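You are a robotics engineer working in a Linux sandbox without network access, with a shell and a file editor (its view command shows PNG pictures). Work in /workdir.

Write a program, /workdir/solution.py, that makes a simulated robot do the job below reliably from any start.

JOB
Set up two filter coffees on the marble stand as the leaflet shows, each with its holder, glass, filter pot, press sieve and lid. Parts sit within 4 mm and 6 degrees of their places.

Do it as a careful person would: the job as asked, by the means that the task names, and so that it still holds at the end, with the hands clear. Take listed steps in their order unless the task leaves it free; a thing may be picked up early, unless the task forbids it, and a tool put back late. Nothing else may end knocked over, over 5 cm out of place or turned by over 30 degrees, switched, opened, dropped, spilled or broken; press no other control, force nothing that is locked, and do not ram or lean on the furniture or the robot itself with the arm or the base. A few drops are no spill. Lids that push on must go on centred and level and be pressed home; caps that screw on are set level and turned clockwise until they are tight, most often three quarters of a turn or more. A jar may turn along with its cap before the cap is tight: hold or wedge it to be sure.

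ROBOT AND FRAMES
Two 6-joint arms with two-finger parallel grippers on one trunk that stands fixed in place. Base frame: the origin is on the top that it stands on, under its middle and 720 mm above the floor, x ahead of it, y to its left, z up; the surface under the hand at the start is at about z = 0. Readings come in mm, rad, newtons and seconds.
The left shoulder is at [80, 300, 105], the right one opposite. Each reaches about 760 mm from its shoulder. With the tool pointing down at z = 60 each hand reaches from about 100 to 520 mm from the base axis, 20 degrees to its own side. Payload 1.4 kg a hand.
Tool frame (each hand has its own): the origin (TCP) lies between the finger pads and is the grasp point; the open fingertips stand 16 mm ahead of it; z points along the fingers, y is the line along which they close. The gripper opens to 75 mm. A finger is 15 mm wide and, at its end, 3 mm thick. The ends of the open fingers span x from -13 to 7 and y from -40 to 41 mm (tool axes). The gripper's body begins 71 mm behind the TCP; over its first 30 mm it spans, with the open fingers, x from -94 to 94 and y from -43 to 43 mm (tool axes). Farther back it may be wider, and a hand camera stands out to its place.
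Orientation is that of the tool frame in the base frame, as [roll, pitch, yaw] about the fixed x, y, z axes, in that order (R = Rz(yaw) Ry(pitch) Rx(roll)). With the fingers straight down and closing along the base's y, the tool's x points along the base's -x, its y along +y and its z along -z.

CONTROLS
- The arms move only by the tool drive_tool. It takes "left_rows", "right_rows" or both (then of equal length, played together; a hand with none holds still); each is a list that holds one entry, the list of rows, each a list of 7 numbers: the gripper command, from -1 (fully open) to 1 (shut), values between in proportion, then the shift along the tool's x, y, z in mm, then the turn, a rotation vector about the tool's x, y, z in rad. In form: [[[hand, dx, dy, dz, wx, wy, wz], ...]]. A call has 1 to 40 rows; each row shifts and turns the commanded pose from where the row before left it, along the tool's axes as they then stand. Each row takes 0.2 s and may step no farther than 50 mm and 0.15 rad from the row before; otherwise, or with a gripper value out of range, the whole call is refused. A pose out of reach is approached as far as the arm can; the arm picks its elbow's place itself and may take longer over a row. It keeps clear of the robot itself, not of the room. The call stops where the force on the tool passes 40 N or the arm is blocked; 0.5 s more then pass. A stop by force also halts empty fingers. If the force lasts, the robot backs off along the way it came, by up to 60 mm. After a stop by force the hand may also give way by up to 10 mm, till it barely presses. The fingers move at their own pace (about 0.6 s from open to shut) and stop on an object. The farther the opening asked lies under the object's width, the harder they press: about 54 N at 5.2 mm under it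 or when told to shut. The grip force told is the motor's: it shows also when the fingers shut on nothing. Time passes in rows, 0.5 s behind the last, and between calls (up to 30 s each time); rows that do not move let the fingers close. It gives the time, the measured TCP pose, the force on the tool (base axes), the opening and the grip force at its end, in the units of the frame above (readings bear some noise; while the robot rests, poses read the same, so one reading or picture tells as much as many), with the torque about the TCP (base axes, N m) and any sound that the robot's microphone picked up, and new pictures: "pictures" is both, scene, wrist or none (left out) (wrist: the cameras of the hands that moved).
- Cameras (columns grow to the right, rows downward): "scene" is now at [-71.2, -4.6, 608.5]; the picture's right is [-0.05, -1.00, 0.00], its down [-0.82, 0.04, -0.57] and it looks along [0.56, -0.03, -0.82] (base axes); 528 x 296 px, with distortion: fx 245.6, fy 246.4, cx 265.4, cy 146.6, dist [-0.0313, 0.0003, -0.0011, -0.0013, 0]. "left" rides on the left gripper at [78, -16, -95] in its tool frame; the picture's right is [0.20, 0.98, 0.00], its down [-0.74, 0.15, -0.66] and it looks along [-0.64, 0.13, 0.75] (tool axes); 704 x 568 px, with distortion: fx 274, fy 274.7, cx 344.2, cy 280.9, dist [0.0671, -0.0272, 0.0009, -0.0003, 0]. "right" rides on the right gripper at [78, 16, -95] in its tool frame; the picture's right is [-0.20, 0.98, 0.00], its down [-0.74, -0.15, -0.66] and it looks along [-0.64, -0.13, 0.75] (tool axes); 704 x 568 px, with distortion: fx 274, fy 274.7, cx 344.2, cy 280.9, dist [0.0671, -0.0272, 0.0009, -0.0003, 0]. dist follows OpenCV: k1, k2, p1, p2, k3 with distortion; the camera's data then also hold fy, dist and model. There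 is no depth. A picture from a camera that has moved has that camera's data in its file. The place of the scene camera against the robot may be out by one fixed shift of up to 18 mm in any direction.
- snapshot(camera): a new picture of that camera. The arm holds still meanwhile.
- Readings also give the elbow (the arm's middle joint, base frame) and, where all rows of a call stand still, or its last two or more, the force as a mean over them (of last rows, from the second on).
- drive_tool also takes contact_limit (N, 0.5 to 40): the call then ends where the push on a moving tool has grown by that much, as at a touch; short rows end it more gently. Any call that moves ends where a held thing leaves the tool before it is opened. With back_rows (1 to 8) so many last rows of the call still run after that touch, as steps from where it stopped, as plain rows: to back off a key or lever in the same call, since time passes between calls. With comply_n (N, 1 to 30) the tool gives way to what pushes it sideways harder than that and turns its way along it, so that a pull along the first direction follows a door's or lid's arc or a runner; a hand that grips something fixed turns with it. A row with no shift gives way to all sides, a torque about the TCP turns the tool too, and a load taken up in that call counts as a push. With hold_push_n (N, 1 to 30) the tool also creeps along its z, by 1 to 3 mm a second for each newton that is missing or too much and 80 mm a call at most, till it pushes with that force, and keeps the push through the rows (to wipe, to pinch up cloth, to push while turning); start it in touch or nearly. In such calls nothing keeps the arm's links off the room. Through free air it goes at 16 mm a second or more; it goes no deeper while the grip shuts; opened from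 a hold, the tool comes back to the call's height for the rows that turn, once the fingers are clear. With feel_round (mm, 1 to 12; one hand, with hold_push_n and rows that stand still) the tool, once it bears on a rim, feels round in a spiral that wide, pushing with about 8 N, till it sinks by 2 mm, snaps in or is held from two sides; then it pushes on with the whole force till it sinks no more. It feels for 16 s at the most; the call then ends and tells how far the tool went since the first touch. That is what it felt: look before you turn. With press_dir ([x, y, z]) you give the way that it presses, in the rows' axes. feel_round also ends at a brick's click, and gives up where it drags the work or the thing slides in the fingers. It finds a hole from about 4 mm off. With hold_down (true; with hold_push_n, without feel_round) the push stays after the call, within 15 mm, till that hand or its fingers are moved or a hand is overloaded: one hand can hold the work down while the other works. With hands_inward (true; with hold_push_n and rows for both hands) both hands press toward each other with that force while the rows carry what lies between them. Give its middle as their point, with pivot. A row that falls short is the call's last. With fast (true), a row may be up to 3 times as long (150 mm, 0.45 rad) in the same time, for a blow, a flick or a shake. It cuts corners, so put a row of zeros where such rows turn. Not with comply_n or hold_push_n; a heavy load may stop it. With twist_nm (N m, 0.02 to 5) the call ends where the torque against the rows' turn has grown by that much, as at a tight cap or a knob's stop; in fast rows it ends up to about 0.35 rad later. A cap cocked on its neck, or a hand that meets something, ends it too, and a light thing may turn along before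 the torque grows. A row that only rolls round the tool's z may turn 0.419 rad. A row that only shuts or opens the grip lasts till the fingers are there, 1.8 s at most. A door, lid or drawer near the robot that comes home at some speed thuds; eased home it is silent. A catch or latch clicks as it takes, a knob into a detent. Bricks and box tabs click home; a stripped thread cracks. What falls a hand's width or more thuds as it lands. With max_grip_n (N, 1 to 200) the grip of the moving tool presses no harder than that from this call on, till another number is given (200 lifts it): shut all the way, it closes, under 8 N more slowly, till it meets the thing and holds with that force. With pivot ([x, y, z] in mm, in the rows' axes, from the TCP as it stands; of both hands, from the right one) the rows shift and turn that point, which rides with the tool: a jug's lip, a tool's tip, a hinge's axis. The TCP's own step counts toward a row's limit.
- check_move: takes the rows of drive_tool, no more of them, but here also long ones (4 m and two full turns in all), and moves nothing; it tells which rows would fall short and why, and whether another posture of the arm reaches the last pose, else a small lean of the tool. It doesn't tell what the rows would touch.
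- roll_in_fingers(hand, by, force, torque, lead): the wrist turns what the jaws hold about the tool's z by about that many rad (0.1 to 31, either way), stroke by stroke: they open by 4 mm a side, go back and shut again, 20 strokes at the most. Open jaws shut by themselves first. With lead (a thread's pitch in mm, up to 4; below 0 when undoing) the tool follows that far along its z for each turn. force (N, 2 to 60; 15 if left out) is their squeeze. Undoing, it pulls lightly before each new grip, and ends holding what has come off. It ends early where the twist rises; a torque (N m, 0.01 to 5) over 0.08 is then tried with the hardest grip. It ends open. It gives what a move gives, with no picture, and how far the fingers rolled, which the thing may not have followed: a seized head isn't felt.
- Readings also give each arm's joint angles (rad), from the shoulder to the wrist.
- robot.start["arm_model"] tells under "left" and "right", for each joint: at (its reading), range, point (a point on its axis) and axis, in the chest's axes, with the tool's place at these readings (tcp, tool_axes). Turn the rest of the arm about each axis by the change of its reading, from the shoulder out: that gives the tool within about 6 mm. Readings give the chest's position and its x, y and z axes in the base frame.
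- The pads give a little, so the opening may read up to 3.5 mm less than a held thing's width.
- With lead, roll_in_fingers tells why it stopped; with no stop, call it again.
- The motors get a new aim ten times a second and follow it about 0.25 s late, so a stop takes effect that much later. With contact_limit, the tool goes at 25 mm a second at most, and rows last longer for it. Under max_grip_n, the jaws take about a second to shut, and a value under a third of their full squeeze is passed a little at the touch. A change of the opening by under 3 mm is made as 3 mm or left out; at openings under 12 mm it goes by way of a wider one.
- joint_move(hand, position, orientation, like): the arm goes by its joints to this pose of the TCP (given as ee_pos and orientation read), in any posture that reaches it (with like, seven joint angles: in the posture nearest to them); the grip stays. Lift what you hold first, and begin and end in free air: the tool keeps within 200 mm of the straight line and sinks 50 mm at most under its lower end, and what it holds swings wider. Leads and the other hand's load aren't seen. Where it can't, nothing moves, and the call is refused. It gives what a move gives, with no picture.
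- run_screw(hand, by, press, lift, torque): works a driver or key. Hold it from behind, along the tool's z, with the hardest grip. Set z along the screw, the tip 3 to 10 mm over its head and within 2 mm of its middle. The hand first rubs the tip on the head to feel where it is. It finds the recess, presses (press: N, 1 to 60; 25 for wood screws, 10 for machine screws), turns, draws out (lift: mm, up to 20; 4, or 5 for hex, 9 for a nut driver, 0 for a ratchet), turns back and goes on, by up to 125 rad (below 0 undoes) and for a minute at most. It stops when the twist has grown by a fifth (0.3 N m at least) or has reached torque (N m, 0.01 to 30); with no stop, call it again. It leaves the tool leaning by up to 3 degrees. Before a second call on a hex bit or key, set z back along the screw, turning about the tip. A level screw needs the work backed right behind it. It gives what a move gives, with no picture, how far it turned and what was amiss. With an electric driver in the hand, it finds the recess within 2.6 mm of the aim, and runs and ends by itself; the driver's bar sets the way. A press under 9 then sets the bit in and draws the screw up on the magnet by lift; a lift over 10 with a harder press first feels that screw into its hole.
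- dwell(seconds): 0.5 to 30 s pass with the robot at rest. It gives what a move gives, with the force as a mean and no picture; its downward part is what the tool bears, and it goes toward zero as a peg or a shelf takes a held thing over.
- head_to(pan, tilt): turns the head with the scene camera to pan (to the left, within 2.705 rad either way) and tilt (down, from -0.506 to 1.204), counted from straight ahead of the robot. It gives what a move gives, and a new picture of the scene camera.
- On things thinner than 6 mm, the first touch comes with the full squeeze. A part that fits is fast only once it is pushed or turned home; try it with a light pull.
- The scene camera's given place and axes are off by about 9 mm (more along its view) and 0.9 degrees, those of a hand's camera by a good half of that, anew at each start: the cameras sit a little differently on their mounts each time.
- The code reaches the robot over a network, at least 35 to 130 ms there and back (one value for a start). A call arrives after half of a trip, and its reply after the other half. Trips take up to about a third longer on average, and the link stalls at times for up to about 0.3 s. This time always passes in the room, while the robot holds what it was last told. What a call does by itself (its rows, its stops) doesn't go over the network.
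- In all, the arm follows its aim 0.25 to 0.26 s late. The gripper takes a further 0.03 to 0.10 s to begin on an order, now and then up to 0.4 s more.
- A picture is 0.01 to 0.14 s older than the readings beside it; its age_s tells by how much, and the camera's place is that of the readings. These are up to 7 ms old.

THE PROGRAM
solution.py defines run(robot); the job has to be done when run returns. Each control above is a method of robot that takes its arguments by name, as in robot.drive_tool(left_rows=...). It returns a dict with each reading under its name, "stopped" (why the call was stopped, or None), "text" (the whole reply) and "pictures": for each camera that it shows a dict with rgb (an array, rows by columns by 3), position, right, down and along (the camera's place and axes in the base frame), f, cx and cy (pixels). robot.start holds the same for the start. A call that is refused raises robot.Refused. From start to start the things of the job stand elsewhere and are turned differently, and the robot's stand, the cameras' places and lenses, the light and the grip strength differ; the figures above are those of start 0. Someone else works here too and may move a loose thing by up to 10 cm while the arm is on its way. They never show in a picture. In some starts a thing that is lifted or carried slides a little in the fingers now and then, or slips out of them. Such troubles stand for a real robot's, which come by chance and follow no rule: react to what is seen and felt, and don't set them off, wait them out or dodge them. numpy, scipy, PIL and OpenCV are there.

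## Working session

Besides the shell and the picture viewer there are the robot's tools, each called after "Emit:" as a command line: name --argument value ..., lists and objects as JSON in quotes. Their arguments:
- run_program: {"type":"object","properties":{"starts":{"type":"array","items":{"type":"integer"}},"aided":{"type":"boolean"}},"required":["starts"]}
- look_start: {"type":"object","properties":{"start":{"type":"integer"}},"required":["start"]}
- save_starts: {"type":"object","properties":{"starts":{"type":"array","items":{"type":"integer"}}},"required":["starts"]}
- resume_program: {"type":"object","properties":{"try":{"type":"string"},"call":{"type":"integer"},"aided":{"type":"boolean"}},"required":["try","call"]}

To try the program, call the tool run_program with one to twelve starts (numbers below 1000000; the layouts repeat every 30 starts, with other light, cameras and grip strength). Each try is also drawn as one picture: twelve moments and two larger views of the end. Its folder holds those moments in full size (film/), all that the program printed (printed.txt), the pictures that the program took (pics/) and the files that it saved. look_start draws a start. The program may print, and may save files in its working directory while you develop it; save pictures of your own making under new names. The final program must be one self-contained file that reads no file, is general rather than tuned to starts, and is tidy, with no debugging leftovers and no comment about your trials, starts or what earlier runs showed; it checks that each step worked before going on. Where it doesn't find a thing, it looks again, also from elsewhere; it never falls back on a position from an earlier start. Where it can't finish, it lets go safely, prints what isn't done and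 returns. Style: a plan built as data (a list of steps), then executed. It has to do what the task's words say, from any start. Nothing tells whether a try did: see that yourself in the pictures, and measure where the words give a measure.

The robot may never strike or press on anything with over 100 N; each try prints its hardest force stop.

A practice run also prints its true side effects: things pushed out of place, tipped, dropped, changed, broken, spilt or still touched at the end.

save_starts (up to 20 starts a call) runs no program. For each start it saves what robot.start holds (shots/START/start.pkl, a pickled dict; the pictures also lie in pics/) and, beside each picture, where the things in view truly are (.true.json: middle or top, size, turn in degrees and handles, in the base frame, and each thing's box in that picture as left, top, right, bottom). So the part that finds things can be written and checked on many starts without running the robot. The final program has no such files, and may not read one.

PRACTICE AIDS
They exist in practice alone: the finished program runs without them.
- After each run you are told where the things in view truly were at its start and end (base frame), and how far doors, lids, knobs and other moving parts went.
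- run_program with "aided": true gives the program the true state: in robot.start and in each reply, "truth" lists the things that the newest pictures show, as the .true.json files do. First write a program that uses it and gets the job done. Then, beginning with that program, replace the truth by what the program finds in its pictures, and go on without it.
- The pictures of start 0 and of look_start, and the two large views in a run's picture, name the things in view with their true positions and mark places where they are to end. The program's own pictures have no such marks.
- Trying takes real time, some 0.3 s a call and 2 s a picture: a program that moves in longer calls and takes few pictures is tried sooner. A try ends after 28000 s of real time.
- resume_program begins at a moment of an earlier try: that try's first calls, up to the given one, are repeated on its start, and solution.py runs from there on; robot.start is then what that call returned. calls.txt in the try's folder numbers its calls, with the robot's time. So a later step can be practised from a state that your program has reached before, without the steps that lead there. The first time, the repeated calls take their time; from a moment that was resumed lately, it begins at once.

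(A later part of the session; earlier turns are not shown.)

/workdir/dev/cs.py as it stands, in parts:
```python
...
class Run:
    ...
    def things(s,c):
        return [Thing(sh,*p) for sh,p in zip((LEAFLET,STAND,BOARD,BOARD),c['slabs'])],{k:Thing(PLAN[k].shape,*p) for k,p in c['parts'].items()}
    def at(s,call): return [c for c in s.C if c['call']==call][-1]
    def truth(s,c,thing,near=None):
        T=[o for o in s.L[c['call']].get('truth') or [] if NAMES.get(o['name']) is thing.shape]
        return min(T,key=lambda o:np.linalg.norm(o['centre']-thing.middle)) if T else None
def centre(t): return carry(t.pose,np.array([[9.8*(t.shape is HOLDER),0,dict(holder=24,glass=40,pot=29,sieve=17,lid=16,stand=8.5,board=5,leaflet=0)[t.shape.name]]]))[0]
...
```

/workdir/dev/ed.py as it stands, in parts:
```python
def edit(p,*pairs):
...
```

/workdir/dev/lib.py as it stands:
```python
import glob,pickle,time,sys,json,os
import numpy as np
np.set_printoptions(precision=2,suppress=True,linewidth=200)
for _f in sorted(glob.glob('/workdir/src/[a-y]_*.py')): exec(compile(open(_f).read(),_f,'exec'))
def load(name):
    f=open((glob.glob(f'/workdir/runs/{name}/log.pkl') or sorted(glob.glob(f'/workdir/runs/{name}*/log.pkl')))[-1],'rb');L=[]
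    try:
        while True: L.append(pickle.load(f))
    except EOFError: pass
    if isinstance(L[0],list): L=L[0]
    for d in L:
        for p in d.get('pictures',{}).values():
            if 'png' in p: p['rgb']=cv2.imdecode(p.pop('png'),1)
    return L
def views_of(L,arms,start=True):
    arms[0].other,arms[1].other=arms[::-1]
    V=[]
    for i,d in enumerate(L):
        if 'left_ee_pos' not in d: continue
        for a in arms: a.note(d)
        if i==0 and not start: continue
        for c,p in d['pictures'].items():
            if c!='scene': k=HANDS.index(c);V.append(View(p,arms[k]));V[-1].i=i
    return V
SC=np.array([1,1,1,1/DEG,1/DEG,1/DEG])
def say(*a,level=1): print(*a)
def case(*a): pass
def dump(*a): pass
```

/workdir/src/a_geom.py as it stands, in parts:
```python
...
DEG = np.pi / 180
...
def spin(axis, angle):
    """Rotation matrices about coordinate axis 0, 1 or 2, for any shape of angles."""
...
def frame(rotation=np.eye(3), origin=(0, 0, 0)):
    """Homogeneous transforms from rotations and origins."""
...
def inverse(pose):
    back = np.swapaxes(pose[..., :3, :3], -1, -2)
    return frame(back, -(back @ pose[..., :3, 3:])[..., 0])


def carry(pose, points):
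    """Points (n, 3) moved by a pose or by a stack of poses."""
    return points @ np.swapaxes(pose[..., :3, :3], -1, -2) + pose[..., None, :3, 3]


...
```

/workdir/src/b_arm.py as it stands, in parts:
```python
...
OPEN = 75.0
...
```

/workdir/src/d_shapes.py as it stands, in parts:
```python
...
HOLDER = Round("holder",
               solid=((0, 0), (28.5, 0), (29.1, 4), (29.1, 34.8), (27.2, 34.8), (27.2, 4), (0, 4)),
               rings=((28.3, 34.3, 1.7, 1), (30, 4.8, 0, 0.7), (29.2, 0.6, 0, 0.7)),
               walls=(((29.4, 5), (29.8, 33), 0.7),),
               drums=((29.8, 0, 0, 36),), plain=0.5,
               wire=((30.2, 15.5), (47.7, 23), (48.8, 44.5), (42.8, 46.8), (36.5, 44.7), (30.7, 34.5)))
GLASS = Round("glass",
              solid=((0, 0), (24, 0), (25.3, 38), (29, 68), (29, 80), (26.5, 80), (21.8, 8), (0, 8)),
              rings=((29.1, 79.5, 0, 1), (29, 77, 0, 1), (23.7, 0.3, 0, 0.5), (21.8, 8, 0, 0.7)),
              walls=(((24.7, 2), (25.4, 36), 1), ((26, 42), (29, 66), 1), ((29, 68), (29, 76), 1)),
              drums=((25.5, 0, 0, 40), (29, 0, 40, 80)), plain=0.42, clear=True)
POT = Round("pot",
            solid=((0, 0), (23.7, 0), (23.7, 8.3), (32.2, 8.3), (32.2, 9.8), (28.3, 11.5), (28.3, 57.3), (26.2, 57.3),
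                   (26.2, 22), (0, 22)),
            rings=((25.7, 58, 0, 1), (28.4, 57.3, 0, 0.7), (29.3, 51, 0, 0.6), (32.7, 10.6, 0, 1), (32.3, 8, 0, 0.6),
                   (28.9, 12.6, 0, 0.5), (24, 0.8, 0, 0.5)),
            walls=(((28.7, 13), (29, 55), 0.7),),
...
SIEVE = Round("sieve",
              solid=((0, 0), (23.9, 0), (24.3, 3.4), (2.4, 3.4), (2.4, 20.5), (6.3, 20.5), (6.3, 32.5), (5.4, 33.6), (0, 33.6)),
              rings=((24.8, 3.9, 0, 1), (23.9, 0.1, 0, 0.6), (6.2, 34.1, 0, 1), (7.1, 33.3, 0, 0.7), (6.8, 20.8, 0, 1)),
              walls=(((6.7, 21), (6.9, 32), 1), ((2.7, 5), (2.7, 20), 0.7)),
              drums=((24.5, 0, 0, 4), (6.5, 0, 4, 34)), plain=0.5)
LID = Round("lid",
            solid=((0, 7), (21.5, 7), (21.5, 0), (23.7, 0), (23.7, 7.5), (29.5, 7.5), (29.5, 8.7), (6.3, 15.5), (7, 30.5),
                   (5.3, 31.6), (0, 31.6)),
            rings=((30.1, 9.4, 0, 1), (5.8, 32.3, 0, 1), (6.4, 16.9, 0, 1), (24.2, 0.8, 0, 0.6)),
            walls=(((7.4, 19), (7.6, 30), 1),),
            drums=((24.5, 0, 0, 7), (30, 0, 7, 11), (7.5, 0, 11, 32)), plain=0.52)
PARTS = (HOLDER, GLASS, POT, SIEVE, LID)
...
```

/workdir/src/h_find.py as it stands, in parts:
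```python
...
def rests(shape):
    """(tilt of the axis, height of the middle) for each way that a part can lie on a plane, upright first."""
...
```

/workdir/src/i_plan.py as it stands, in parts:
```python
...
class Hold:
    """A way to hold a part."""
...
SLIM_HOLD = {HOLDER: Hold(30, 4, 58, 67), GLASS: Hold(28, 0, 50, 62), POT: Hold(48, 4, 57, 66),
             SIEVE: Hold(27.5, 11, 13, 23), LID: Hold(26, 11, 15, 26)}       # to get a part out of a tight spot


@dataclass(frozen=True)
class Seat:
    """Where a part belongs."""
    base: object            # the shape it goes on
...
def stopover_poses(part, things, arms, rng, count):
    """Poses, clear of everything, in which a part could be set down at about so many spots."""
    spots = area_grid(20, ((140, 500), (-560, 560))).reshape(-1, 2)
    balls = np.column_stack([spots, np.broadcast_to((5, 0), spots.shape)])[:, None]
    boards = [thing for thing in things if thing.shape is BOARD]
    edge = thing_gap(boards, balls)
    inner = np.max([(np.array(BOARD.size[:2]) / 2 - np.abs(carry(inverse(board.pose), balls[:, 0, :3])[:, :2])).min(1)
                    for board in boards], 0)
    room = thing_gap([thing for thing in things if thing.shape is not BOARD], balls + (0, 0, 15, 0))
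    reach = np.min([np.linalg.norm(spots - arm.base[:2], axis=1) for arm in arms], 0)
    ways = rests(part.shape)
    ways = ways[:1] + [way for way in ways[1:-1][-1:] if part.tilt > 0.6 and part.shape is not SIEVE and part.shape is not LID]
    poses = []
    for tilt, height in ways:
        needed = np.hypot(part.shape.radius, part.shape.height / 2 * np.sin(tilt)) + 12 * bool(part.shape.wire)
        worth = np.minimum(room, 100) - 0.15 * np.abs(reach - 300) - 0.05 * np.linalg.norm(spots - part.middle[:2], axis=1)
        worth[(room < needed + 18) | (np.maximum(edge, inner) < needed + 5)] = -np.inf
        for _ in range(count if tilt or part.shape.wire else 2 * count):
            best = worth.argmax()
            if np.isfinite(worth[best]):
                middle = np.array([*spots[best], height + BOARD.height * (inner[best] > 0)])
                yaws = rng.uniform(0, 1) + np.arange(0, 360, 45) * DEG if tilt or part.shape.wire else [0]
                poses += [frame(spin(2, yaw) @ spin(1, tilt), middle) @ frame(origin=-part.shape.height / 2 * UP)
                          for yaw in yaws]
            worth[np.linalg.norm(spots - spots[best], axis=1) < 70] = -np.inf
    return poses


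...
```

```bash
cd /workdir && cat nv.sh && sed -n 1,150p runs/017_start10/notes.txt | cut -c1-200
```

```text
#!/bin/sh
# nv.sh run from to : notes without the fine steering lines
awk -v a=${2:-0} -v b=${3:-9999} '{n=substr($1,2)+0; if(n>=a&&n<=b)print}' /workdir/runs/$1/notes.txt | grep -v "${4:- steer \| down [-0-9]}" | sed 's/  */ /g;s/\[ /[/g;s/ \]/]/g;s/the \(.\)[a-z]* coffee.s /\1-/' | cut -c1-170
[25] mount 0.98 [ 7.26  0.57 -5.21  0.26 -0.01 -0.19]
[25] mount 0.98 [ 2.53  0.49 -8.13  0.42 -0.1  -0.14]
[25] slabs 0.91 0.69 0.60 matches 4660
[25] found the right coffee's glass 0.70 [ 458.72 -420.86   50.94] tilt 1
[25] found the left coffee's glass 0.72 [462.63 268.04  51.21] tilt 0
[25] found the right coffee's holder 0.78 [ 260.95 -350.77   28.15] tilt 1
[25] found the left coffee's holder 0.72 [188.86 242.86  26.76] tilt 18
[25] found the left coffee's sieve 0.76 [341.22 203.74  27.78] tilt 0
[25] found the left coffee's lid 0.82 [157.94 150.15  15.52] tilt 0
[25] found the right coffee's lid 0.81 [ 208.57 -232.25   25.39] tilt 0
[25] found the left coffee's pot 0.86 [393.02 120.32  38.88] tilt 0
[25] found the right coffee's pot 0.84 [ 441.52 -197.37   38.94] tilt 0
[25] found the right coffee's sieve 0.76 [ 334.46 -189.78   27.74] tilt 0
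[25] the left coffee's holder try 1
[25]    plan 0.52 left lean -20 tilt 18 direct
[26]    sight holder 0.84 moved [0.11 0.18 0.08] tilt 17.2
[27]    sight holder 0.81 moved [ 0.22 -0.43  0.09] tilt 17.2
[30]       steer [ 0.05  0.41  0.9   0.27 -0.28  0.11]
[31]    gripped 58.5 18.5 miss [ 0.44 -1.53  1.23]
[34]    fit | holder 0.79 [-4.5 -2.9  0.4] | stand 0.85 [-0.3  0.7  0. ]
[34]    gauge 0.79 slid [-4.88  0.53 -2.22  0.16 -8.04  0.58]
[36]       steer [ 1.44  0.84 -1.09  0.22 -0.43  0.06]
[37]       steer [ 1.38  0.5  -0.59  0.24 -0.42  0.04]
[38]    fit | holder 0.82 [-0.3  0.3 -0.5] | stand 0.77 [-0.3  0.2  0. ]
[38]    gauge 0.82 slid [-0.36 -0.41  0.41  0.13 -0.39  0.25]
[39]       steer [-1.19  0.17  0.46  0.02  0.09  0.21]
[40]       steer [-1.09 -0.11  0.63  0.02  0.1   0.07]
[41]       steer [-0.89 -0.58  0.84 -0.08  0.08 -0.03]
[42]       steer [-0.34 -1.21  0.39 -0.17  0.06  0.02]
[43]       steer [ 0.5   0.28 -0.46 -0.04  0.11 -0.  ]
[44]       down 8.5 [ 0.26  1.21 -1.83  0.05  0.16 -0.17] F [-0.2, 0.0, -0.1]
[45]       down 6.0 [ 0.82 -0.51 -1.74 -0.09  0.12 -0.15] F [0.6, -0.3, -0.7]
[46]       down 3.5 [ 0.43  0.87 -2.59  0.32  0.23 -0.14] F [-1.0, 1.0, 0.1]
[47]       down 1.0 [ 0.32  1.11 -4.9   0.52  0.3  -0.14] F [-0.5, -0.7, 2.4]
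[48]       down -1.5 [-0.3   0.93 -7.6   0.43  0.58 -0.11] F [-0.6, -0.9, 2.6]
[49]       down -4.0 [ -0.74   0.83 -10.07   0.5    0.8   -0.08] F [-1.2, -0.1, 3.3]
[50]    lowered to 6.1
[50] !! the left coffee's holder did not go down into its seat
[51] the left coffee's holder try 2
[54]    fit | holder 0.68 [-0.5 -0.4 -0.5] | stand 0.85 [0.1 1.  0.1]
[54]    gauge 0.68 slid [-0.77  0.12  0.1   0.14  1.09 -0.26]
[56]       steer [-0.31 -0.02  0.04  0.1  -0.25 -0.02]
[57]    fit | holder 0.67 [0.  0.7 0.1] | stand 0.85 [-0.2 -0.1  0.1]
[57]    gauge 0.67 slid [ 0.32 -0.62  0.09  0.03 -0.36  0.27]
[58]       steer [-0.61 -1.2   0.42 -0.11 -0.68  0.02]
[59]       steer [-0.45 -0.99  1.56  0.13 -0.36 -0.07]
[60]       steer [ 0.32 -0.42  1.22  0.08 -0.37 -0.04]
[61]       steer [-0.07  0.52 -0.72  0.03  0.18  0.03]
[62]       down 8.5 [-0.08  1.22 -2.12  0.03  0.18  0.03] F [-0.3, 0.4, 0.4]
[63]       down 6.0 [ 0.43 -0.34 -1.81 -0.2   0.12 -0.04] F [0.0, 0.6, -0.9]
[64]       down 3.5 [ 0.24  1.33 -3.01  0.31  0.27  0.01] F [-0.1, -0.1, -0.2]
[65]       down 1.0 [-0.35  1.72 -5.05  0.43  0.51  0.02] F [-0.3, -1.6, 0.6]
[66]       down -1.5 [-0.62  1.26 -6.99  0.49  1.18  0.23] F [-0.2, -1.1, 2.0]
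[67]       down -4.0 [-0.52  1.23 -9.27  0.56  1.34  0.3 ] F [-0.9, -1.1, 1.8]
[68]    lowered to 5.3
[68] !! the left coffee's holder did not go down into its seat
[70] the left coffee's holder try 3
[74]    fit | holder 0.67 [ 0.  -0.2 -0.1] | stand 0.84 [-0.2  0.1  0.1]
[74]    gauge 0.67 slid [-0.1   0.18  0.1   0.16  0.08 -0.05]
[76]       steer [ 1.68  0.89 -0.86  0.1  -0.27 -0.01]
[77]       steer [ 0.4   0.19  2.45 -0.06 -0.23 -0.01]
[78]    fit | holder 0.67 [0.  0.3 0.5] | stand 0.85 [-0.1 -0.4  0.1]
[78]    gauge 0.67 slid [ 0.35 -0.23 -0.35 -0.13 -0.09  0.08]
[79]       steer [-0.17 -0.08  0.42  0.04 -0.28  0.02]
[80]       down 8.5 [-0.46  0.62 -0.34  0.09 -0.27  0.05] F [0.3, -0.2, 0.8]
[81]       down 6.0 [-0.55  0.63 -0.93  0.19 -0.21  0.05] F [-0.5, -1.2, -0.1]
[82]       down 3.5 [-0.79  1.12 -3.09  0.4  -0.11  0.06] F [0.4, -1.8, 1.5]
[83]       down 1.0 [-1.45  0.79 -4.95  0.33  0.62  0.21] F [-0.8, -2.1, 3.5]
[84]       down -1.5 [-1.3   0.72 -7.45  0.23  1.16  0.26] F [-0.4, -1.8, 2.9]
[85]       down -4.0 [-1.09  0.65 -9.59  0.5   1.29  0.31] F [-1.1, -1.7, 2.8]
[86]    lowered to 5.6
[86] !! the left coffee's holder did not go down into its seat
[88] the left coffee's holder try 4
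[92]    gauge 0.66 slid [-1.32  0.5  -0.28  0.98 -2.23 -1.9 ]
[94]       steer [-0.66  1.31 -0.04  0.37  0.16  0.07]
[95]       down 0.0 [-0.8   0.52 -3.1   0.21  0.14  0.2 ] F [-1.6, -0.4, 2.1]
[96]       down -2.5 [-0.3  -0.89 -4.56 -0.31  0.16  0.16] F [0.3, -0.1, 3.1]
[97]       down -7.5 [-0.25 -2.71 -6.95 -0.95 -0.14  0.18] F [-0.2, -0.5, 3.8]
[98]       down -12.5 [ -0.01  -4.9  -11.67  -2.06  -0.12   0.2 ] F [-0.2, -0.4, 5.2]
[99]    lowered to -0.8
[102]    sight holder 0.61 moved [-0.16  1.3   0.25] tilt 0.0
[102] the left coffee's holder try 5
[102]    plan 0.64 left lean 40 tilt 0 direct
[104]    sight holder 0.75 moved [0.08 3.19 0.09] tilt 0.1
[105]    sight holder 0.70 moved [-0.25  0.08 -0.14] tilt 0.1
[108]       steer [-0.65  0.32 -1.   -0.14 -0.12 -0.34]
[109]    gripped 58.2 19.9 miss [-0.26  0.64  0.62]
[114]    fit | holder 0.71 [-3.6  0.1  0.1] | stand 0.89 [ 0.1 -0.3  0.1]
[114]    gauge 0.71 slid [ 2.63  0.51 -2.36 -0.14  0.14 -0.67]
[116]       steer [ 0.57  0.62  0.48 -0.05 -0.29 -0.01]
[117]    fit | holder 0.73 [-0.2  0.3  0.1] | stand 0.89 [ 0.2 -0.2  0. ]
[117]    gauge 0.73 slid [ 0.09  0.33 -0.21 -0.27  0.18  0.2 ]
[118]       steer [-0.49  0.1   1.09 -0.29 -0.35  0.28]
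[119]       steer [-0.37 -1.42  2.96 -0.28 -0.22 -0.05]
[120]       steer [ 0.21 -1.81  1.97 -0.5  -0.32 -0.03]
[121]       steer [-0.85  0.85 -0.77 -0.07 -0.03  0.03]
[122]       steer [-0.54  0.92 -0.73 -0.13 -0.06  0.07]
[123]       down 8.5 [ 0.04 -0.56 -1.44 -0.12 -0.05  0.07] F [-0.3, -0.8, -0.5]
[124]       down 6.0 [ 0.28  0.24 -2.16  0.07  0.05  0.06] F [0.7, -0.1, -0.6]
[125]       down 3.5 [ 0.55 -0.36 -3.07  0.07  0.05  0.06] F [0.6, 0.1, -0.2]
[126]       down 1.0 [ 0.26  0.29 -4.19  0.41  0.19  0.08] F [-0.2, 0.5, 0.0]
[127]       down -1.5 [ 0.14  0.52 -4.37  0.36  0.17  0.08] F [-0.5, 0.7, -0.5]
[128]       down -4.0 [ 0.37 -0.16 -3.97  0.2   0.12  0.01] F [-0.3, 0.8, -0.5]
[128]    lowered to -0.0
[129]       steer [ 0.31 -0.02 -0.99  0.16  0.13  0.08]
[132]    fit | holder 0.79 [ 1.   0.1 -0.8] | stand 0.87 [-0.2 -0.2  0. ]
[132]    placed 0.22 [ 0.93  0.19  0.57  0.21 -0.87 -0.34] below []
[132] the right coffee's holder try 1
[132]    plan 0.64 right lean 10 tilt 1 direct
[134]    sight holder 0.69 moved [-0.59  1.87 -0.68] tilt 0.0
[135]    sight holder 0.71 moved [0.21 0.21 0.04] tilt 0.1
[138]       steer [ 0.49  2.05 -1.18 -0.   -0.03  0.07]
[139]       steer [-0.12  0.75 -0.45  0.03  0.08 -0.02]
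[140]    gripped 58.5 17.3 miss [0.37 0.22 0.46]
[144]    fit | holder 0.77 [ -1.4  -1.3 -10.9] | stand 0.80 [ 0.3 -0.1  0. ]
[144]    gauge 0.77 slid [ 3.66 -0.53 10.4   0.32  0.51  0.35]
[146]       steer [ 1.27  0.91  1.28  0.17 -0.07 -0.3 ]
[147]       steer [ 0.7   0.69  0.91  0.11 -0.06 -0.08]
[148]    fit | holder 0.75 [ 0.   0.4 -0.3] | stand 0.77 [ 0.1 -0.1  0. ]
[148]    gauge 0.75 slid [-0.11  0.33  0.36 -0.17 -0.34 -0.12]
[149]       steer [-0.04 -0.59 -0.25  0.04  0.17 -0.11]
[150]       down 8.5 [-0.2  -1.13 -0.33 -0.03  0.02 -0.05] F [0.9, 1.4, 0.6]
[151]       down 6.0 [-0.52  0.04  0.    0.01 -0.09  0.11] F [0.2, -0.1, 0.2]
[152]       down 3.5 [-0.7  -0.29 -1.15 -0.14 -0.02  0.12] F [0.0, -0.6, -0.8]
[153]       down 1.0 [-0.13  0.93 -1.28 -0.11 -0.04  0.12] F [0.7, 0.8, -0.9]
[154]       down -1.5 [-0.75 -0.25 -2.5  -0.29  0.05  0.12] F [-0.1, -0.1, 0.6]
[154]    lowered to 1.0
[155]       steer [-0.4   0.43  0.62 -0.1  -0.04  0.12]
[158]    fit | holder 0.75 [-0.5  0.  -0.9] | stand 0.78 [-0.  0.  0.]
[158]    placed 0.12 [-0.19 -0.26 -0.05  0.45 -0.15  0.32] below []
[158] the left coffee's glass try 1
[158]    plan 0.92 left lean 20 tilt 0 direct
[160]    sight glass 0.80 moved [ 0.83 -0.09 -0.98] tilt 0.0
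[161]    sight glass 0.79 moved [-0.26 -0.39  0.12] tilt 0.1
[164]       steer [-0.26  0.76 -0.15 -0.27  0.33  0.09]
[165]    gripped 56.2 19.7 miss [-0.21 -0.25  1.87]
[169]    fit | glass 0.62 [-1.   0.9  1.3] | stand 0.85 [-0.  -0.1 -0. ] | holder 0.84 [-0.5  0.1  0.1]
[169]    gauge 0.62 slid [ 0.75  0.51 -1.58 -0.16 -1.19  0.09]
[171]       steer [ 1.74 -0.4   2.58 -0.49 -0.15 -0.04]
[172]       steer [ 0.52 -0.12  0.1  -0.39 -0.08 -0.13]
[173]    fit | glass 0.62 [-0.3 -0.1 -0.3] | stand 0.85 [0.1 0.1 0. ] | holder 0.85 [0.  0.2 0. ]
[173]    gauge 0.62 slid [ 0.27 -0.21  0.18  0.04  0.16 -0.01]
[174]       steer [-0.72  0.38 -1.08  0.08 -0.15 -0.04]
[175]       steer [-0.46 -0.2   1.28 -0.19 -0.29  0.06]
[176]       steer [-0.41 -0.28  1.08 -0.14 -0.26  0.06]
[177]       steer [-0.26 -0.44  0.88 -0.12 -0.26  0.08]
[178]       down 32.0 [-0.55  0.08 -1.23  0.28 -0.03  0.01] F [1.0, -1.0, -1.6]
[179]       down 29.5 [ 0.16 -1.08 -1.76  0.18 -0.09  0.01] F [1.0, -0.7, 0.0]
[180]       down 27.0 [-0.29 -0.18 -2.81  0.39  0.04  0.03] F [0.1, -0.6, -0.8]
[181]       down 22.0 [-0.01 -0.11 -3.7   0.38  0.03  0.07] F [-0.1, -0.5, -0.8]
```

```bash
cd /workdir && grep -n -B14 -A22 "left the tool" runs/017_start21/notes.txt | cut -c1-220
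```

```text
117-[143]       down -0.5 [-0.44 -0.2  -0.42 -0.15  0.23  0.02] F [0.5, -0.8, 0.7]
118-[144]       down -3.0 [-1.13 -0.89 -2.89 -0.31  0.39  0.02] F [1.4, 0.5, 1.6]
119-[144]    lowered to -0.1
120-[145]       steer [-1.08 -0.96  0.4  -0.32  0.39  0.02]
121-[146]       steer [ 0.75 -0.53  0.35  0.12  0.34 -0.08]
122-[147]       steer [ 0.98 -0.87  0.28  0.03  0.25 -0.16]
123-[150]    fit | glass 0.74 [ 0.6 -0.5 -0.3] | stand 0.83 [-0.2 -0.2  0. ] | holder 0.81 [-0.1 -0.1 -0. ]
124-[150]    placed 0.13 [ 0.15  0.5  -0.27 -0.21 -0.59 49.87] below [0.15]
125-[150] the left coffee's pot try 1
126-[150]    plan 0.93 left lean 30 tilt 0 direct
127-[152]    sight pot 0.88 moved [ 1.04 -0.1  -0.87] tilt 0.0
128-[153]    sight pot 0.88 moved [0.06 0.02 0.08] tilt 0.1
129-[156]       steer [1.2  0.03 0.09 0.02 0.12 0.04]
130-[157]    gripped 57.5 16.2 miss [ 0.99 -0.06  1.71]
131:[159] !! a move was cut short: stopped in row 12 (left hand): the held thing left the tool; the commanded pose is now the measured one
132-[161] the left coffee's pot try 2
133-[168] found the left coffee's pot 0.77 [338.75 185.84  42.58] tilt 95
134-[168] the left coffee's pot try 3
135-[168]    plan 0.51 left lean -40 tilt 95 direct
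136-[171]    sight pot 0.82 moved [ 2.34  0.34 -1.48] tilt 94.5
137-[172]    sight pot 0.81 moved [ 3.54 -2.15 -0.72] tilt 94.7
138-[175]       steer [-0.09  0.29  0.25 -0.21  0.02  0.04]
139-[176]    gripped 57.1 17.2 miss [-0.76  0.48  0.16]
140-[181]    fit | pot 0.76 [1.2 2.6 5.6] | stand 0.84 [0.5 0.3 0. ] | holder 0.80 [ 0.   0.2 -0. ] | glass 0.80 [-0.4  0.1 -0. ]
141-[181]    gauge 0.76 slid [ 1.29  0.59 -6.15  0.28 -0.67  0.37]
142-[183]       steer [-1.45 -1.18  1.15 -0.68  0.4  -0.28]
143-[184]       steer [ 0.43  0.59  1.38 -0.14  0.08 -0.18]
144-[185]    fit | pot 0.78 [ 0.4  0.1 -0.5] | stand 0.85 [0.1 0.1 0. ] | holder 0.80 [0.1 0.1 0. ] | glass 0.78 [-0.1 -0.1 -0. ]
145-[185]    gauge 0.78 slid [-0.58 -0.23  0.23  0.19 -0.08  0.19]
146-[186]       steer [ 0.93  0.26 -0.61 -0.04 -0.03 -0.03]
147-[187]       steer [ 0.94  0.29 -0.5  -0.08 -0.09  0.01]
148-[188]       steer [ 1.16  0.08 -0.32 -0.03 -0.02  0.09]
149-[189]       steer [ 0.98  0.16  0.11 -0.12 -0.08  0.17]
150-[190]       steer [ 0.18 -0.09  1.82 -0.22 -0.16  0.17]
151-[191]       down 8.0 [-0.39  0.24 -0.85 -0.14 -0.07  0.17] F [-1.1, 0.5, -0.4]
152-[192]       down 5.5 [-1.15 -0.46 -1.19 -0.    0.06  0.25] F [3.2, -1.2, -0.3]
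153-[193]       down 3.0 [-1.12 -0.6  -0.61  0.09  0.12  0.13] F [0.6, -0.6, -0.2]
```

```bash
cd /workdir && cat dev/cs.py && cat dev/t48.py && cat dev/t51.py && cat dev/lay.py
```

```text
exec(open('/workdir/dev/vw.py').read())
def stream(p):
    f=open(p,'rb');out=[]
    try:
        while True: out.append(pickle.load(f))
    except EOFError: return out
class Run:
    def __init__(s,name):
        s.name=name;s.L=stream(f'/workdir/runs/{name}/log.pkl');s.C=stream(f'/workdir/runs/{name}/cases.pkl')
        s.arms=Rig(Fake(s.L[0])).arms;s.state=[]
        for d in s.L:
            if 'left_ee_pos' in d:
                for a in s.arms: a.note(d)
            s.state.append([(a.motors,a.slack,a.opening) for a in s.arms])
    def views(s,c,play=True):
        for a,m in zip(s.arms,c.get('mounts',())): a.given_mount=m
        for a,e in zip(s.arms,c['errors']): a.adjust(e)
        V=[]
        for call,hand,p in c['views']:
            for a,st in zip(s.arms,s.state[call]): a.motors,a.slack,a.opening=st
            k=HANDS.index(hand);pic=dict(s.L[call]['pictures'][hand]);pic['rgb']=cv2.imdecode(pic['png'],1)
            v=View(pic,s.arms[k]);v.play=p*play;v.update();v.call=call;V.append(v)
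        return V
    def things(s,c):
        return [Thing(sh,*p) for sh,p in zip((LEAFLET,STAND,BOARD,BOARD),c['slabs'])],{k:Thing(PLAN[k].shape,*p) for k,p in c['parts'].items()}
    def at(s,call): return [c for c in s.C if c['call']==call][-1]
    def truth(s,c,thing,near=None):
        T=[o for o in s.L[c['call']].get('truth') or [] if NAMES.get(o['name']) is thing.shape]
        return min(T,key=lambda o:np.linalg.norm(o['centre']-thing.middle)) if T else None
def centre(t): return carry(t.pose,np.array([[9.8*(t.shape is HOLDER),0,dict(holder=24,glass=40,pot=29,sieve=17,lid=16,stand=8.5,board=5,leaflet=0)[t.shape.name]]]))[0]
class Fake:
    Refused=RuntimeError
    def __init__(s,start): s.start=start
def job_at(R,call,grip=None):
    c=[c for c in R.C if c['call']<=call][-1];J=Job(Fake(R.L[0]));J.slabs,parts=R.things(c)
    J.parts={PLAN[k]:p for k,p in parts.items()};J.lost=set(PLAN)-set(J.parts);J.done={PLAN[k] for k in c['done']}
    for a,m in zip(J.arms,c.get('mounts',())): a.given_mount=m
    for k,(a,e) in enumerate(zip(J.arms,c['errors'])):
        a.adjust(e)
        if c['loads'][k] is not None: a.step=PLAN[c['step']];a.load=Thing(a.step.shape,c['loads'][k]);a.hold=USUAL_HOLD[a.step.shape]
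        if grip and R.state[grip][k][2]<70 and R.L[grip][a.hand+'_gripper_force']>5:
            a.motors,a.slack,a.opening=R.state[grip][k];a.step=PLAN[c['step']];a.hold=USUAL_HOLD[a.step.shape];a.load=gripped(a.step.shape,a.hold,inverse(a.pose)@J.parts[a.step].pose)
        a.motors,a.slack,a.opening=R.state[call][k]
    return J
def why(space,q):
    tool,points,_=space.arm.chain(q);hand=placed_balls(tool,space.hand);whole=np.vstack([hand,link_balls(points,2,4,50)]);points[0,2]=20
    d={'table':(whole[:,2]-whole[:,3]).min(),'self':ball_gap(hand,link_balls(points,0,2,42)),**{t.shape.name+str(i):thing_gap([t],whole) for i,t in enumerate(space.things)}}
    if space.other is not None: d['other']=ball_gap(whole,space.other)
    return ' '.join(f'{k} {v:.0f}' for k,v in sorted(d.items(),key=lambda kv:kv[1])[:3])
# truth of the held part in the tool frame at every call with pictures
exec(open('/workdir/dev/cs.py').read())
for n in sys.argv[1:]:
    R=Run(n)
    for c in R.C:
        if c['kind']!='gauge': continue
        k=0 if c['loads'][0] is not None else 1;sh=PLAN[c['step']].shape
        t=Thing(sh,c['tools'][k]@c['loads'][k]);o=R.truth(c,t)
        L=c['loads'][k];h=USUAL_HOLD[sh].height;g=carry(L,h*UP[None])[0]
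        if o is None: print(c['call'],sh.name,'no truth');continue
        d=o['centre']-centre(t)
        if abs(g[2]-USUAL_HOLD[sh].depth)>4 or abs(g[0])>4 or abs(o['tilt']-t.tilt/DEG)>3: print(n,c['call'],sh.name,'grip pt',g,'tilt mine %.0f true %d'%(t.tilt/DEG,o['tilt']),'truth-mine',d,'width',R.state[c['call']][k][2])
# planner on fallen parts
exec(open('/workdir/dev/lay.py').read())
NOTE=[]
def say(*a): NOTE.append(' '.join(map(str,a)))
rng=np.random.default_rng(int(sys.argv[1]))
for sh in [s for s in PARTS if s.name in sys.argv[2:]]:
  for tilt,h in rests(sh)[1:]:
    out=[]
    for k in range(3):
        J=layout(int(rng.choice([2,4,6,8,10,12])));st=Step(sh,0)
        for s in PLAN[:PLAN.index(st)]: J.parts[s]=Thing(s.shape,J.place(s))
        while True:
            p=np.array([rng.uniform(150,480),rng.uniform(-400,400),5,0])
            if thing_gap([t for t in J.things(st) if t.shape is not BOARD],(p+(0,0,12,0))[None])>55 and min(np.linalg.norm(p[:2]-a.base[:2]) for a in J.arms)>160: break
        g=10*(thing_gap(J.slabs[2:],p[None])<0)
        J.parts[st]=Thing(sh,frame(spin(2,rng.uniform(0,7))@spin(1,tilt)@spin(2,rng.choice([1.2,-1.2,3.14])),[*p[:2],g+h])@frame(origin=-sh.height/2*UP));w=[]
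        for n in range(5):
            way=plan_move(J.parts[st],USUAL_HOLD[sh],g:=J.seat(st),J.things(st),J.arms,[]) or plan_move(J.parts[st],SLIM_HOLD[sh],None,J.things(st),J.arms,[])
            x=NOTE[-1].split();w.append(x[1][1:]+x[2][0]+x[4]+'s'*bool(way and way[1] is SLIM_HOLD[sh]))
            if not way: w.append('FAIL');break
            if way[-1] is g: break
            J.parts[st]=Thing(sh,way[-1])
        out.append('>'.join(w))
    print(sh.name,f'{tilt/DEG:.0f} {h:.0f}:',' | '.join(out),flush=True)
exec(open('/workdir/dev/cs.py').read())
def truth_of(s):
    T={}
    for f in glob.glob(f'/workdir/shots/{s}/pics/*.true.json'):
        d=json.load(open(f)); d=d if isinstance(d,list) else d.get('things',d)
        for o in d: T[o['name'],tuple(np.round(o.get('centre',o.get('top'))))]=o
    return list(T.values())
def layout(s,flip=0,rng=None):
    T=truth_of(s);J=Job(Fake(pickle.load(open(f'/workdir/shots/{s}/start.pkl','rb'))))
    for a in J.arms: a.adjust(ARM_USUAL);a.motors=posture(a,*PARKED)
    lf=[o for o in T if 'leaf' in o['name']] or [dict(centre=[610,-100 if s==9 else 0,133],yaw=-90)]
    o=lf[0];J.slabs=[Thing(LEAFLET,frame(spin(2,(o['yaw']+90)*DEG),o['centre'])@frame(spin(1,-LEAFLET_LEAN),(-29,0,0)))]
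    o=[o for o in T if 'stand' in o['name']][0];J.slabs.append(Thing(STAND,frame(spin(2,o['yaw']*DEG),[*o['centre'][:2],0])))
    for n in ('left','right'):
        o=[o for o in T if n in o['name']][0];J.slabs.append(Thing(BOARD,frame(spin(2,(o['yaw']+90)*DEG),[*o['centre'][:2],0])))
    J.face_stand()
    for n,sh in NAMES.items():
        if sh is STAND: continue
        for k,o in enumerate(sorted([o for o in T if o['name']==n],key=lambda o:-o['centre'][1])):
            c=np.array(o['centre'],float);t=o['tilt']*DEG
            if t>1: R=spin(2,(o['yaw']+90+180*flip)*DEG)@spin(1,rests(sh)[1][0])
            else:
                b=min(J.slabs[2:],key=lambda b:np.linalg.norm(b.middle-c));l=carry(inverse(b.pose),c[None])[0];e=np.abs(l[:2])-(140,120)
                out=b.pose[:3,e.argmax()]*np.sign(l[e.argmax()]);R=swing(UP,np.cos(t)*UP+np.sin(t)*out+1e-9)@spin(2,o['yaw']*DEG)
            J.parts[Step(sh,int(c[1]<0))]=Thing(sh,frame(R,c)@frame(origin=-np.array([9.8*(sh is HOLDER),0,dict(holder=24,glass=40,pot=29,sieve=17,lid=16)[sh.name]])))
    J.lost=set();return J
```

```bash
cd /workdir && ls runs/017_start10 runs/017_start10/pics | head -40; grep -h "left the tool" runs/*/notes.txt | cut -c1-100; grep -l "left the tool\|slipped out" runs/*/notes.txt
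```

```text
runs/017_start10:
calls.txt
cases.pkl
film
film.png
log.pkl
notes.txt
pics
printed.txt
solution.py

runs/017_start10/pics:
000_left.json
000_left.png
000_right.json
000_right.png
000_scene.json
000_scene.png
002_left.json
002_left.png
002_right.json
002_right.png
004_left.json
004_left.png
004_right.json
004_right.png
005_left.json
005_left.png
005_right.json
005_right.png
006_left.json
006_left.png
006_right.json
006_right.png
008_left.json
008_left.png
008_right.json
008_right.png
009_left.json
009_left.png
[116] !! a move was cut short: stopped in row 12 (right hand): the held thing left the tool; the com
[230] !! a move was cut short: stopped in row 11 (right hand): the held thing left the tool; the com
[159] !! a move was cut short: stopped in row 12 (left hand): the held thing left the tool; the comm
runs/012_start4/notes.txt
runs/013_start5/notes.txt
runs/017_start21/notes.txt
```

```bash
cd /workdir && ./nv.sh 012_start4 105 135; echo; ./nv.sh 013_start5 220 250; cat dev/ov.py | head -50; cat > dev/t52.py <<'E'
exec(open('/workdir/dev/cs.py').read())
R=Run(sys.argv[1])
for call in map(int,sys.argv[2:]):
    c=R.at(call);slabs,parts=R.things(c);p=parts[c['step']];st=slabs[1]
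    o=R.truth(c,p);s=R.truth(c,st)
    Ts=frame(spin(2,s['yaw']*DEG),[*s['centre'][:2],0])
    print(call,c['kind'],'mine',carry(inverse(st.pose),centre(p)[None])[0],'tilt',p.tilt/DEG,'yaw',np.arctan2(*(inverse(st.pose)@p.pose)[1::-1,0])/DEG,'| true',carry(inverse(Ts),np.array([o['centre']]))[0],o.get('tilt'),o['yaw']-s['yaw'])
    print('   tool in stand',inverse(st.pose)@c['tools'][0])
E
OMP_NUM_THREADS=1 python dev/t52.py 017_start10 38 57 78 117 132
```

```text
[107] sight glass 0.70 moved [2.18 -0.04 -2.03] tilt 0.6
[107] fit | glass 0.73 [0.27 -0.32 -0.27] | stand 0.84 [0.32 0.13 0.05] | holder 0.72 [-0.18 -0.19 -0.04]
[107] released [0.26 0.35 0.39 0.] [-0.01 -0.03 0.35]
[107] fit | glass 0.74 [0.05 0.1 0.05] | stand 0.84 [0.04 0.06 0.02] | holder 0.71 [-0.06 -0. -0.05]
[107] placed [0.31 0.04 0.03 0.] [-0.04 0.29 0.04]
[107] r-glass try 1
[107] plan 0.32 right lean 100 tilt 85 stopover [367.75 -511.32 23.44] [-0.69 -0.72 0.07]
[109] sight glass 0.55 moved [-2.53 2.05 -2.13] tilt 86.0
[110] sight glass 0.56 moved [-0.16 -0.2 0.12] tilt 86.0
[114] gripped 57.5 16.1 miss [0.04 0.13 0.88]
[116] !! a move was cut short: stopped in row 12 (right hand): the held thing left the tool; the commanded pose is now the measured one
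[118] r-glass try 2
[124] found r-glass 0.53 [457.11 -526.28 28.07] tilt 86
[124] plan 0.34 right lean 100 tilt 86 stopover [367.75 -511.32 23.44] [-0.69 -0.72 0.07]
[127] sight glass 0.51 moved [-0.81 1.23 -1.8] tilt 86.0
[128] sight glass 0.54 moved [-0.64 0.77 0.11] tilt 86.0
[134] gripped 56.7 16.9 miss [0.58 0.26 3.2]

[221] sight glass 0.64 moved [-1.69 0.69 -0.2] tilt 85.7
[222] sight glass 0.65 moved [0.17 -0.14 0.16] tilt 85.6
[228] gripped 56.7 19.5 miss [-0.48 3.06 -1.88]
[230] !! a move was cut short: stopped in row 11 (right hand): the held thing left the tool; the commanded pose is now the measured one
[232] r-glass try 10
exec(open('/workdir/dev/cs.py').read())
ims=[];runs={}
size=int(os.environ.get('SZ',330));span=int(os.environ.get('SP',120))
for w in sys.argv[1:]:
    if not w.isdigit(): R=Run(w);continue
    c=R.at(int(w));V=R.views(c);slabs,parts=R.things(c);th=parts[c['step']]
    st=[slabs[1]]+[parts[k] for k in range(c['step']%2,c['step'],2)]
    for v in V:
        im=overlay(v,th,[*slabs,*parts.values()],size,span,st,mid=th.middle-10*UP);cv2.putText(im,f"{w}{v.arm.hand[0]} {np.linalg.norm(v.pose[:3,3]-th.middle):.0f}",(3,14),0,0.5,(255,255,0),1);ims.append(im)
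sheet(ims,int(os.environ.get('NC',4)))
38 gauge mine [-64.51  -0.23  47.25] tilt 0.9041598244179929 yaw 179.88131571783714 | true [66.64  0.84 48.  ] 7 0.0
   tool in stand [[ -0.89  -0.01  -0.46 -57.15]
 [ -0.01   1.     0.    -0.69]
 [  0.46   0.01  -0.89  53.08]
 [  0.     0.     0.     1.  ]]
57 gauge mine [-66.83  -0.69  47.31] tilt 0.6038234408243945 yaw 179.87123412662206 | true [68.44  2.16 48.  ] 6 0.0
   tool in stand [[ -0.89  -0.01  -0.45 -60.14]
 [ -0.01   1.     0.01  -0.74]
 [  0.45   0.01  -0.89  53.45]
 [  0.     0.     0.     1.  ]]
78 gauge mine [-65.85  -0.75  45.42] tilt 0.2420482850166272 yaw 179.95056272970322 | true [68.44  2.16 47.  ] 7 0.0
   tool in stand [[ -0.89  -0.01  -0.46 -59.01]
 [ -0.01   1.     0.01  -0.77]
 [  0.46   0.01  -0.89  51.18]
 [  0.     0.     0.     1.  ]]
117 gauge mine [-64.91  -0.12  47.03] tilt 0.6671593980215477 yaw 179.9237407432329 | true [65.3  0.4 47. ] 0 -1.0
   tool in stand [[  0.72  -0.35  -0.6  -57.65]
 [ -0.27  -0.94   0.22   1.75]
 [ -0.64   0.01  -0.77  52.24]
 [  0.     0.     0.     1.  ]]
132 placed mine [-66.35   0.21  32.71] tilt 1.0739105192020635 yaw 179.6597327987524 | true [66.19 -0.06 32.  ] 0 0.0
   tool in stand [[  0.71  -0.35  -0.61 -32.28]
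 [ -0.26  -0.94   0.23  -6.79]
 [ -0.65  -0.01  -0.76  73.45]
 [  0.     0.     0.     1.  ]]
```

```bash
cd /workdir && OMP_NUM_THREADS=1 SZ=420 NC=4 python dev/ov.py 017_start10 34 38 57 78 && cat dev/vw.py | head -40; ls -t v | head -3
```

```text
exec(open('/workdir/dev/lib.py').read())
from PIL import Image
def virtual(v,target,size=600,span=260,up=UP):
    c=v.pose[:3,3];z=unit(target-c);x=unit(np.cross(z,up));y=np.cross(z,x)
    g=(np.arange(size)-size/2)*span/size
    P=target+g[None,:,None]*x+g[:,None,None]*y
    uv=v.project(P).astype(np.float32)
    im=cv2.remap(v.rgb,uv[...,0],uv[...,1],cv2.INTER_CUBIC)
    def pr(X):
        d=X-c;s=np.linalg.norm(target-c)/(d@z);return np.stack([d@x*s,d@y*s],-1)*size/span+size/2
    return im,pr
def sheet(ims,cols,name='v/a.png'):
    ims=list(ims)+[np.zeros_like(ims[0])]*(-len(ims)%cols)
    Image.fromarray(np.vstack([np.hstack(ims[i:i+cols]) for i in range(0,len(ims),cols)])).save('/workdir/'+name)
NAMES={'glass holder':HOLDER,'coffee glass':GLASS,'filter pot':POT,'press sieve':SIEVE,'filter lid':LID,'marble stand':STAND}
def truths(L):
    out={}
    for d in L:
        for o in d.get('truth') or []: out.setdefault((o['name'],tuple(np.round(np.array(o['centre'])/6))),o)
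    return list(out.values())
def overlay(v,th,others=(),size=400,span=110,extra=(),up=UP,mid=None):
    im,pr=virtual(v,th.middle if mid is None else mid,size,span,up)
    for t in (th,*extra):
        P=visible_edges(v,t.shape,t.pose,[o for o in others if o is not t],3)[0]
        for u in pr(carry(t.pose,P)): cv2.circle(im,tuple(np.round(u*4).astype(int)),3,(255,0,60) if t is th else (0,255,0),-1,cv2.LINE_AA,2)
    return im
def surveyed(name,n=24,verbose=False):
    L=load(name);arms=[Arm(h,L[0]) for h in HANDS];V=views_of(L,arms,False)[:n]
    f=f'/workdir/runs/{name}/cal.pkl'
    if not os.path.exists(f):
        for a in arms: a.adjust(ARM_USUAL)
        for v in V: v.update()
        t=t1=time.time();P=calibrate(V,arms);t2=time.time()
        slabs=find_slabs(V);t3=time.time()
        align(V,np.geomspace(4,0.9,10),slabs[1:],[LYING_FLAT]*3,P,arms)
        pickle.dump(([a.errors for a in arms],[v.play for v in V],[(s.pose,s.score) for s in slabs]),open(f,'wb'))
    e,pl,sl=pickle.load(open(f,'rb'))
    for a,x in zip(arms,e): a.adjust(x)
    for v,p in zip(V,pl): v.play=p;v.update()
    return L,arms,V,[Thing(s,*p) for s,p in zip((LEAFLET,STAND,BOARD,BOARD),sl)]
a.png
p0.txt
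p1.txt
```

View /workdir/v/a.png

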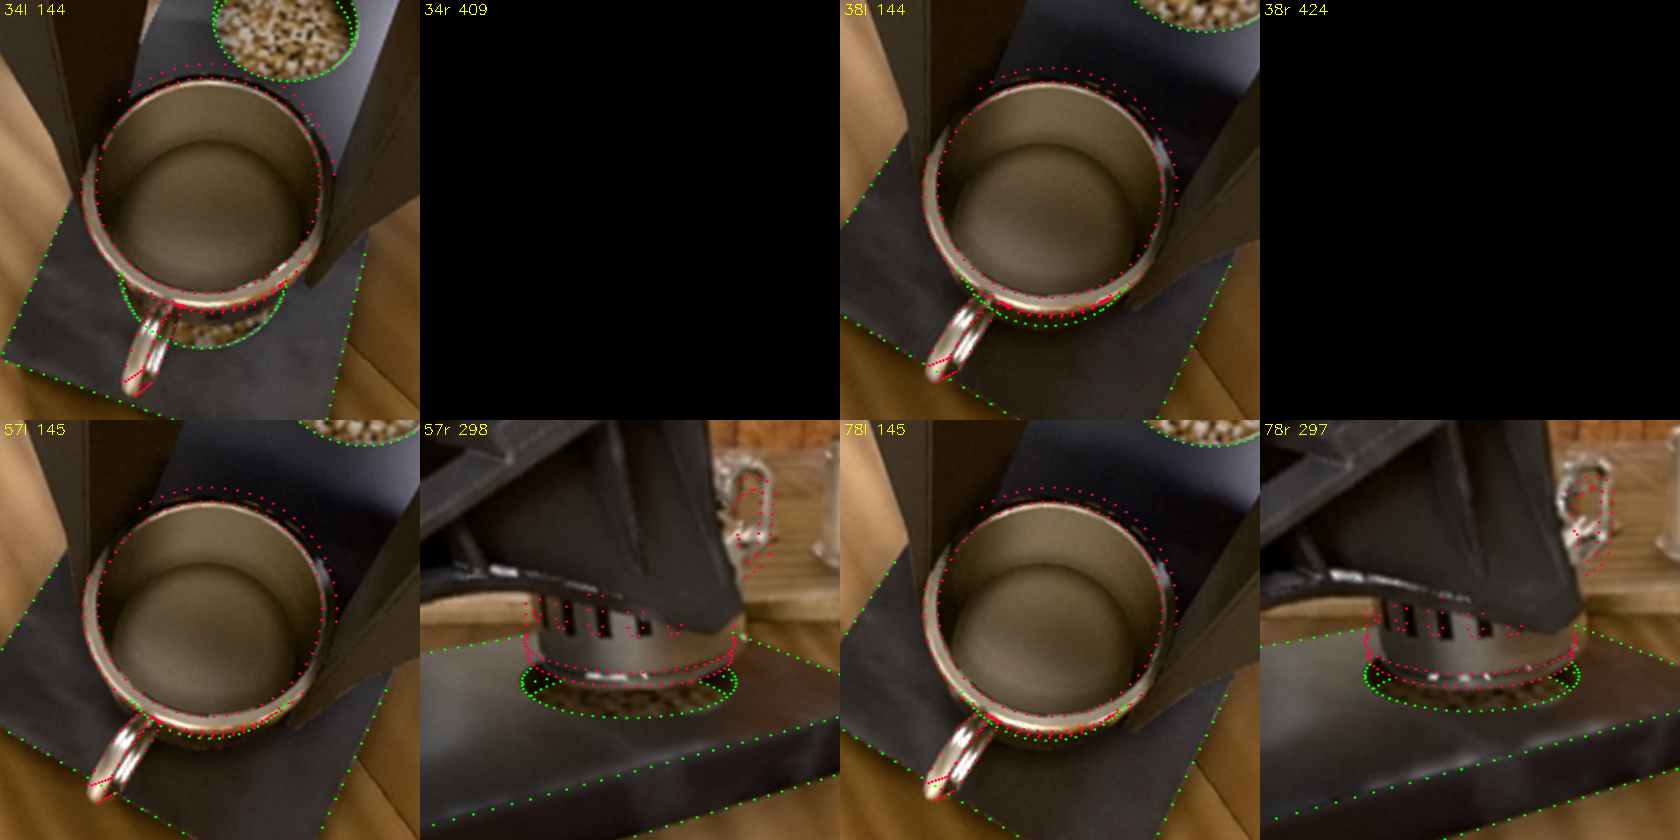

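```bash
cd /workdir && cp -r src /tmp/src_017 && cat dev/ed.py && cat > /tmp/e.py <<'E'
exec(open('/workdir/dev/ed.py').read())
edit('src/i_plan.py',
("""# to get a part out of a tight spot
""","""# to get a part out of a tight spot
WIDE_HOLD = {HOLDER: Hold(17, 3, 58, OPEN), GLASS: Hold(45, 0, 53, OPEN), POT: Hold(30, 0, 57, OPEN),
             SIEVE: Hold(2, 4, 48.5, 66), LID: Hold(8, 4, 59, OPEN)}         # to turn one that is upside down
# Tilts (degrees) at which an overturned part is put down: on its side, or so that it falls upright when let go.
HALFWAY = {HOLDER: (40, 90), GLASS: (86,), POT: (95,), SIEVE: (55,), LID: (62,)}
"""),
("""    ways = rests(part.shape)
    ways = ways[:1] + [way for way in ways[1:-1][-1:] if part.tilt > 0.6 and part.shape is not SIEVE and part.shape is not LID]
    poses = []
    for tilt, height in ways:
""","""    poses = []
    for tilt in np.array([0, *HALFWAY[part.shape] * (part.tilt > 0.6)]) * DEG:
        height = max(r * np.sin(tilt) + (part.shape.height / 2 - z) * np.cos(tilt) for r, z in part.shape.solid)
"""))
E
python /tmp/e.py; cat dev/lib.py | head -20; cat > /tmp/r.py <<'E'
exec(open('/workdir/dev/lay.py').read())
for s in PARTS: print(s.name,[(round(t/DEG,1),round(h,1)) for t,h in rests(s)])
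E
python /tmp/r.py
```

```text
def edit(p,*pairs):
    p='/workdir/'+p;s=open(p).read()
    for a,b in pairs:
        if isinstance(a,tuple):
            i=s.index(a[0]);j=s.index(a[1],i) if a[1] else len(s);s=s[:i]+b+s[j:]
        else:
            assert s.count(a)==1,(p,a,s.count(a));s=s.replace(a,b)
    open(p,'w').write(s)
import glob,pickle,time,sys,json,os
import numpy as np
np.set_printoptions(precision=2,suppress=True,linewidth=200)
for _f in sorted(glob.glob('/workdir/src/[a-y]_*.py')): exec(compile(open(_f).read(),_f,'exec'))
def load(name):
    f=open((glob.glob(f'/workdir/runs/{name}/log.pkl') or sorted(glob.glob(f'/workdir/runs/{name}*/log.pkl')))[-1],'rb');L=[]
    try:
        while True: L.append(pickle.load(f))
    except EOFError: pass
    if isinstance(L[0],list): L=L[0]
    for d in L:
        for p in d.get('pictures',{}).values():
            if 'png' in p: p['rgb']=cv2.imdecode(p.pop('png'),1)
    return L
def views_of(L,arms,start=True):
    arms[0].other,arms[1].other=arms[::-1]
    V=[]
    for i,d in enumerate(L):
        if 'left_ee_pos' not in d: continue
        for a in arms: a.note(d)
holder [(np.float64(0.0), np.float64(17.4)), (np.float64(90.0), np.float64(29.1)), (np.float64(180.0), np.float64(17.4))]
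glass [(np.float64(0.0), np.float64(40.0)), (np.float64(85.8), np.float64(26.9)), (np.float64(180.0), np.float64(40.0))]
pot [(np.float64(0.0), np.float64(28.6)), (np.float64(44.3), np.float64(37.1)), (np.float64(94.7), np.float64(30.5)), (np.float64(180.0), np.float64(28.6))]
sieve [(np.float64(0.0), np.float64(16.8)), (np.float64(121.7), np.float64(13.6)), (np.float64(180.0), np.float64(16.8))]
lid [(np.float64(0.0), np.float64(15.8)), (np.float64(135.9), np.float64(15.4)), (np.float64(180.0), np.float64(15.8))]
```

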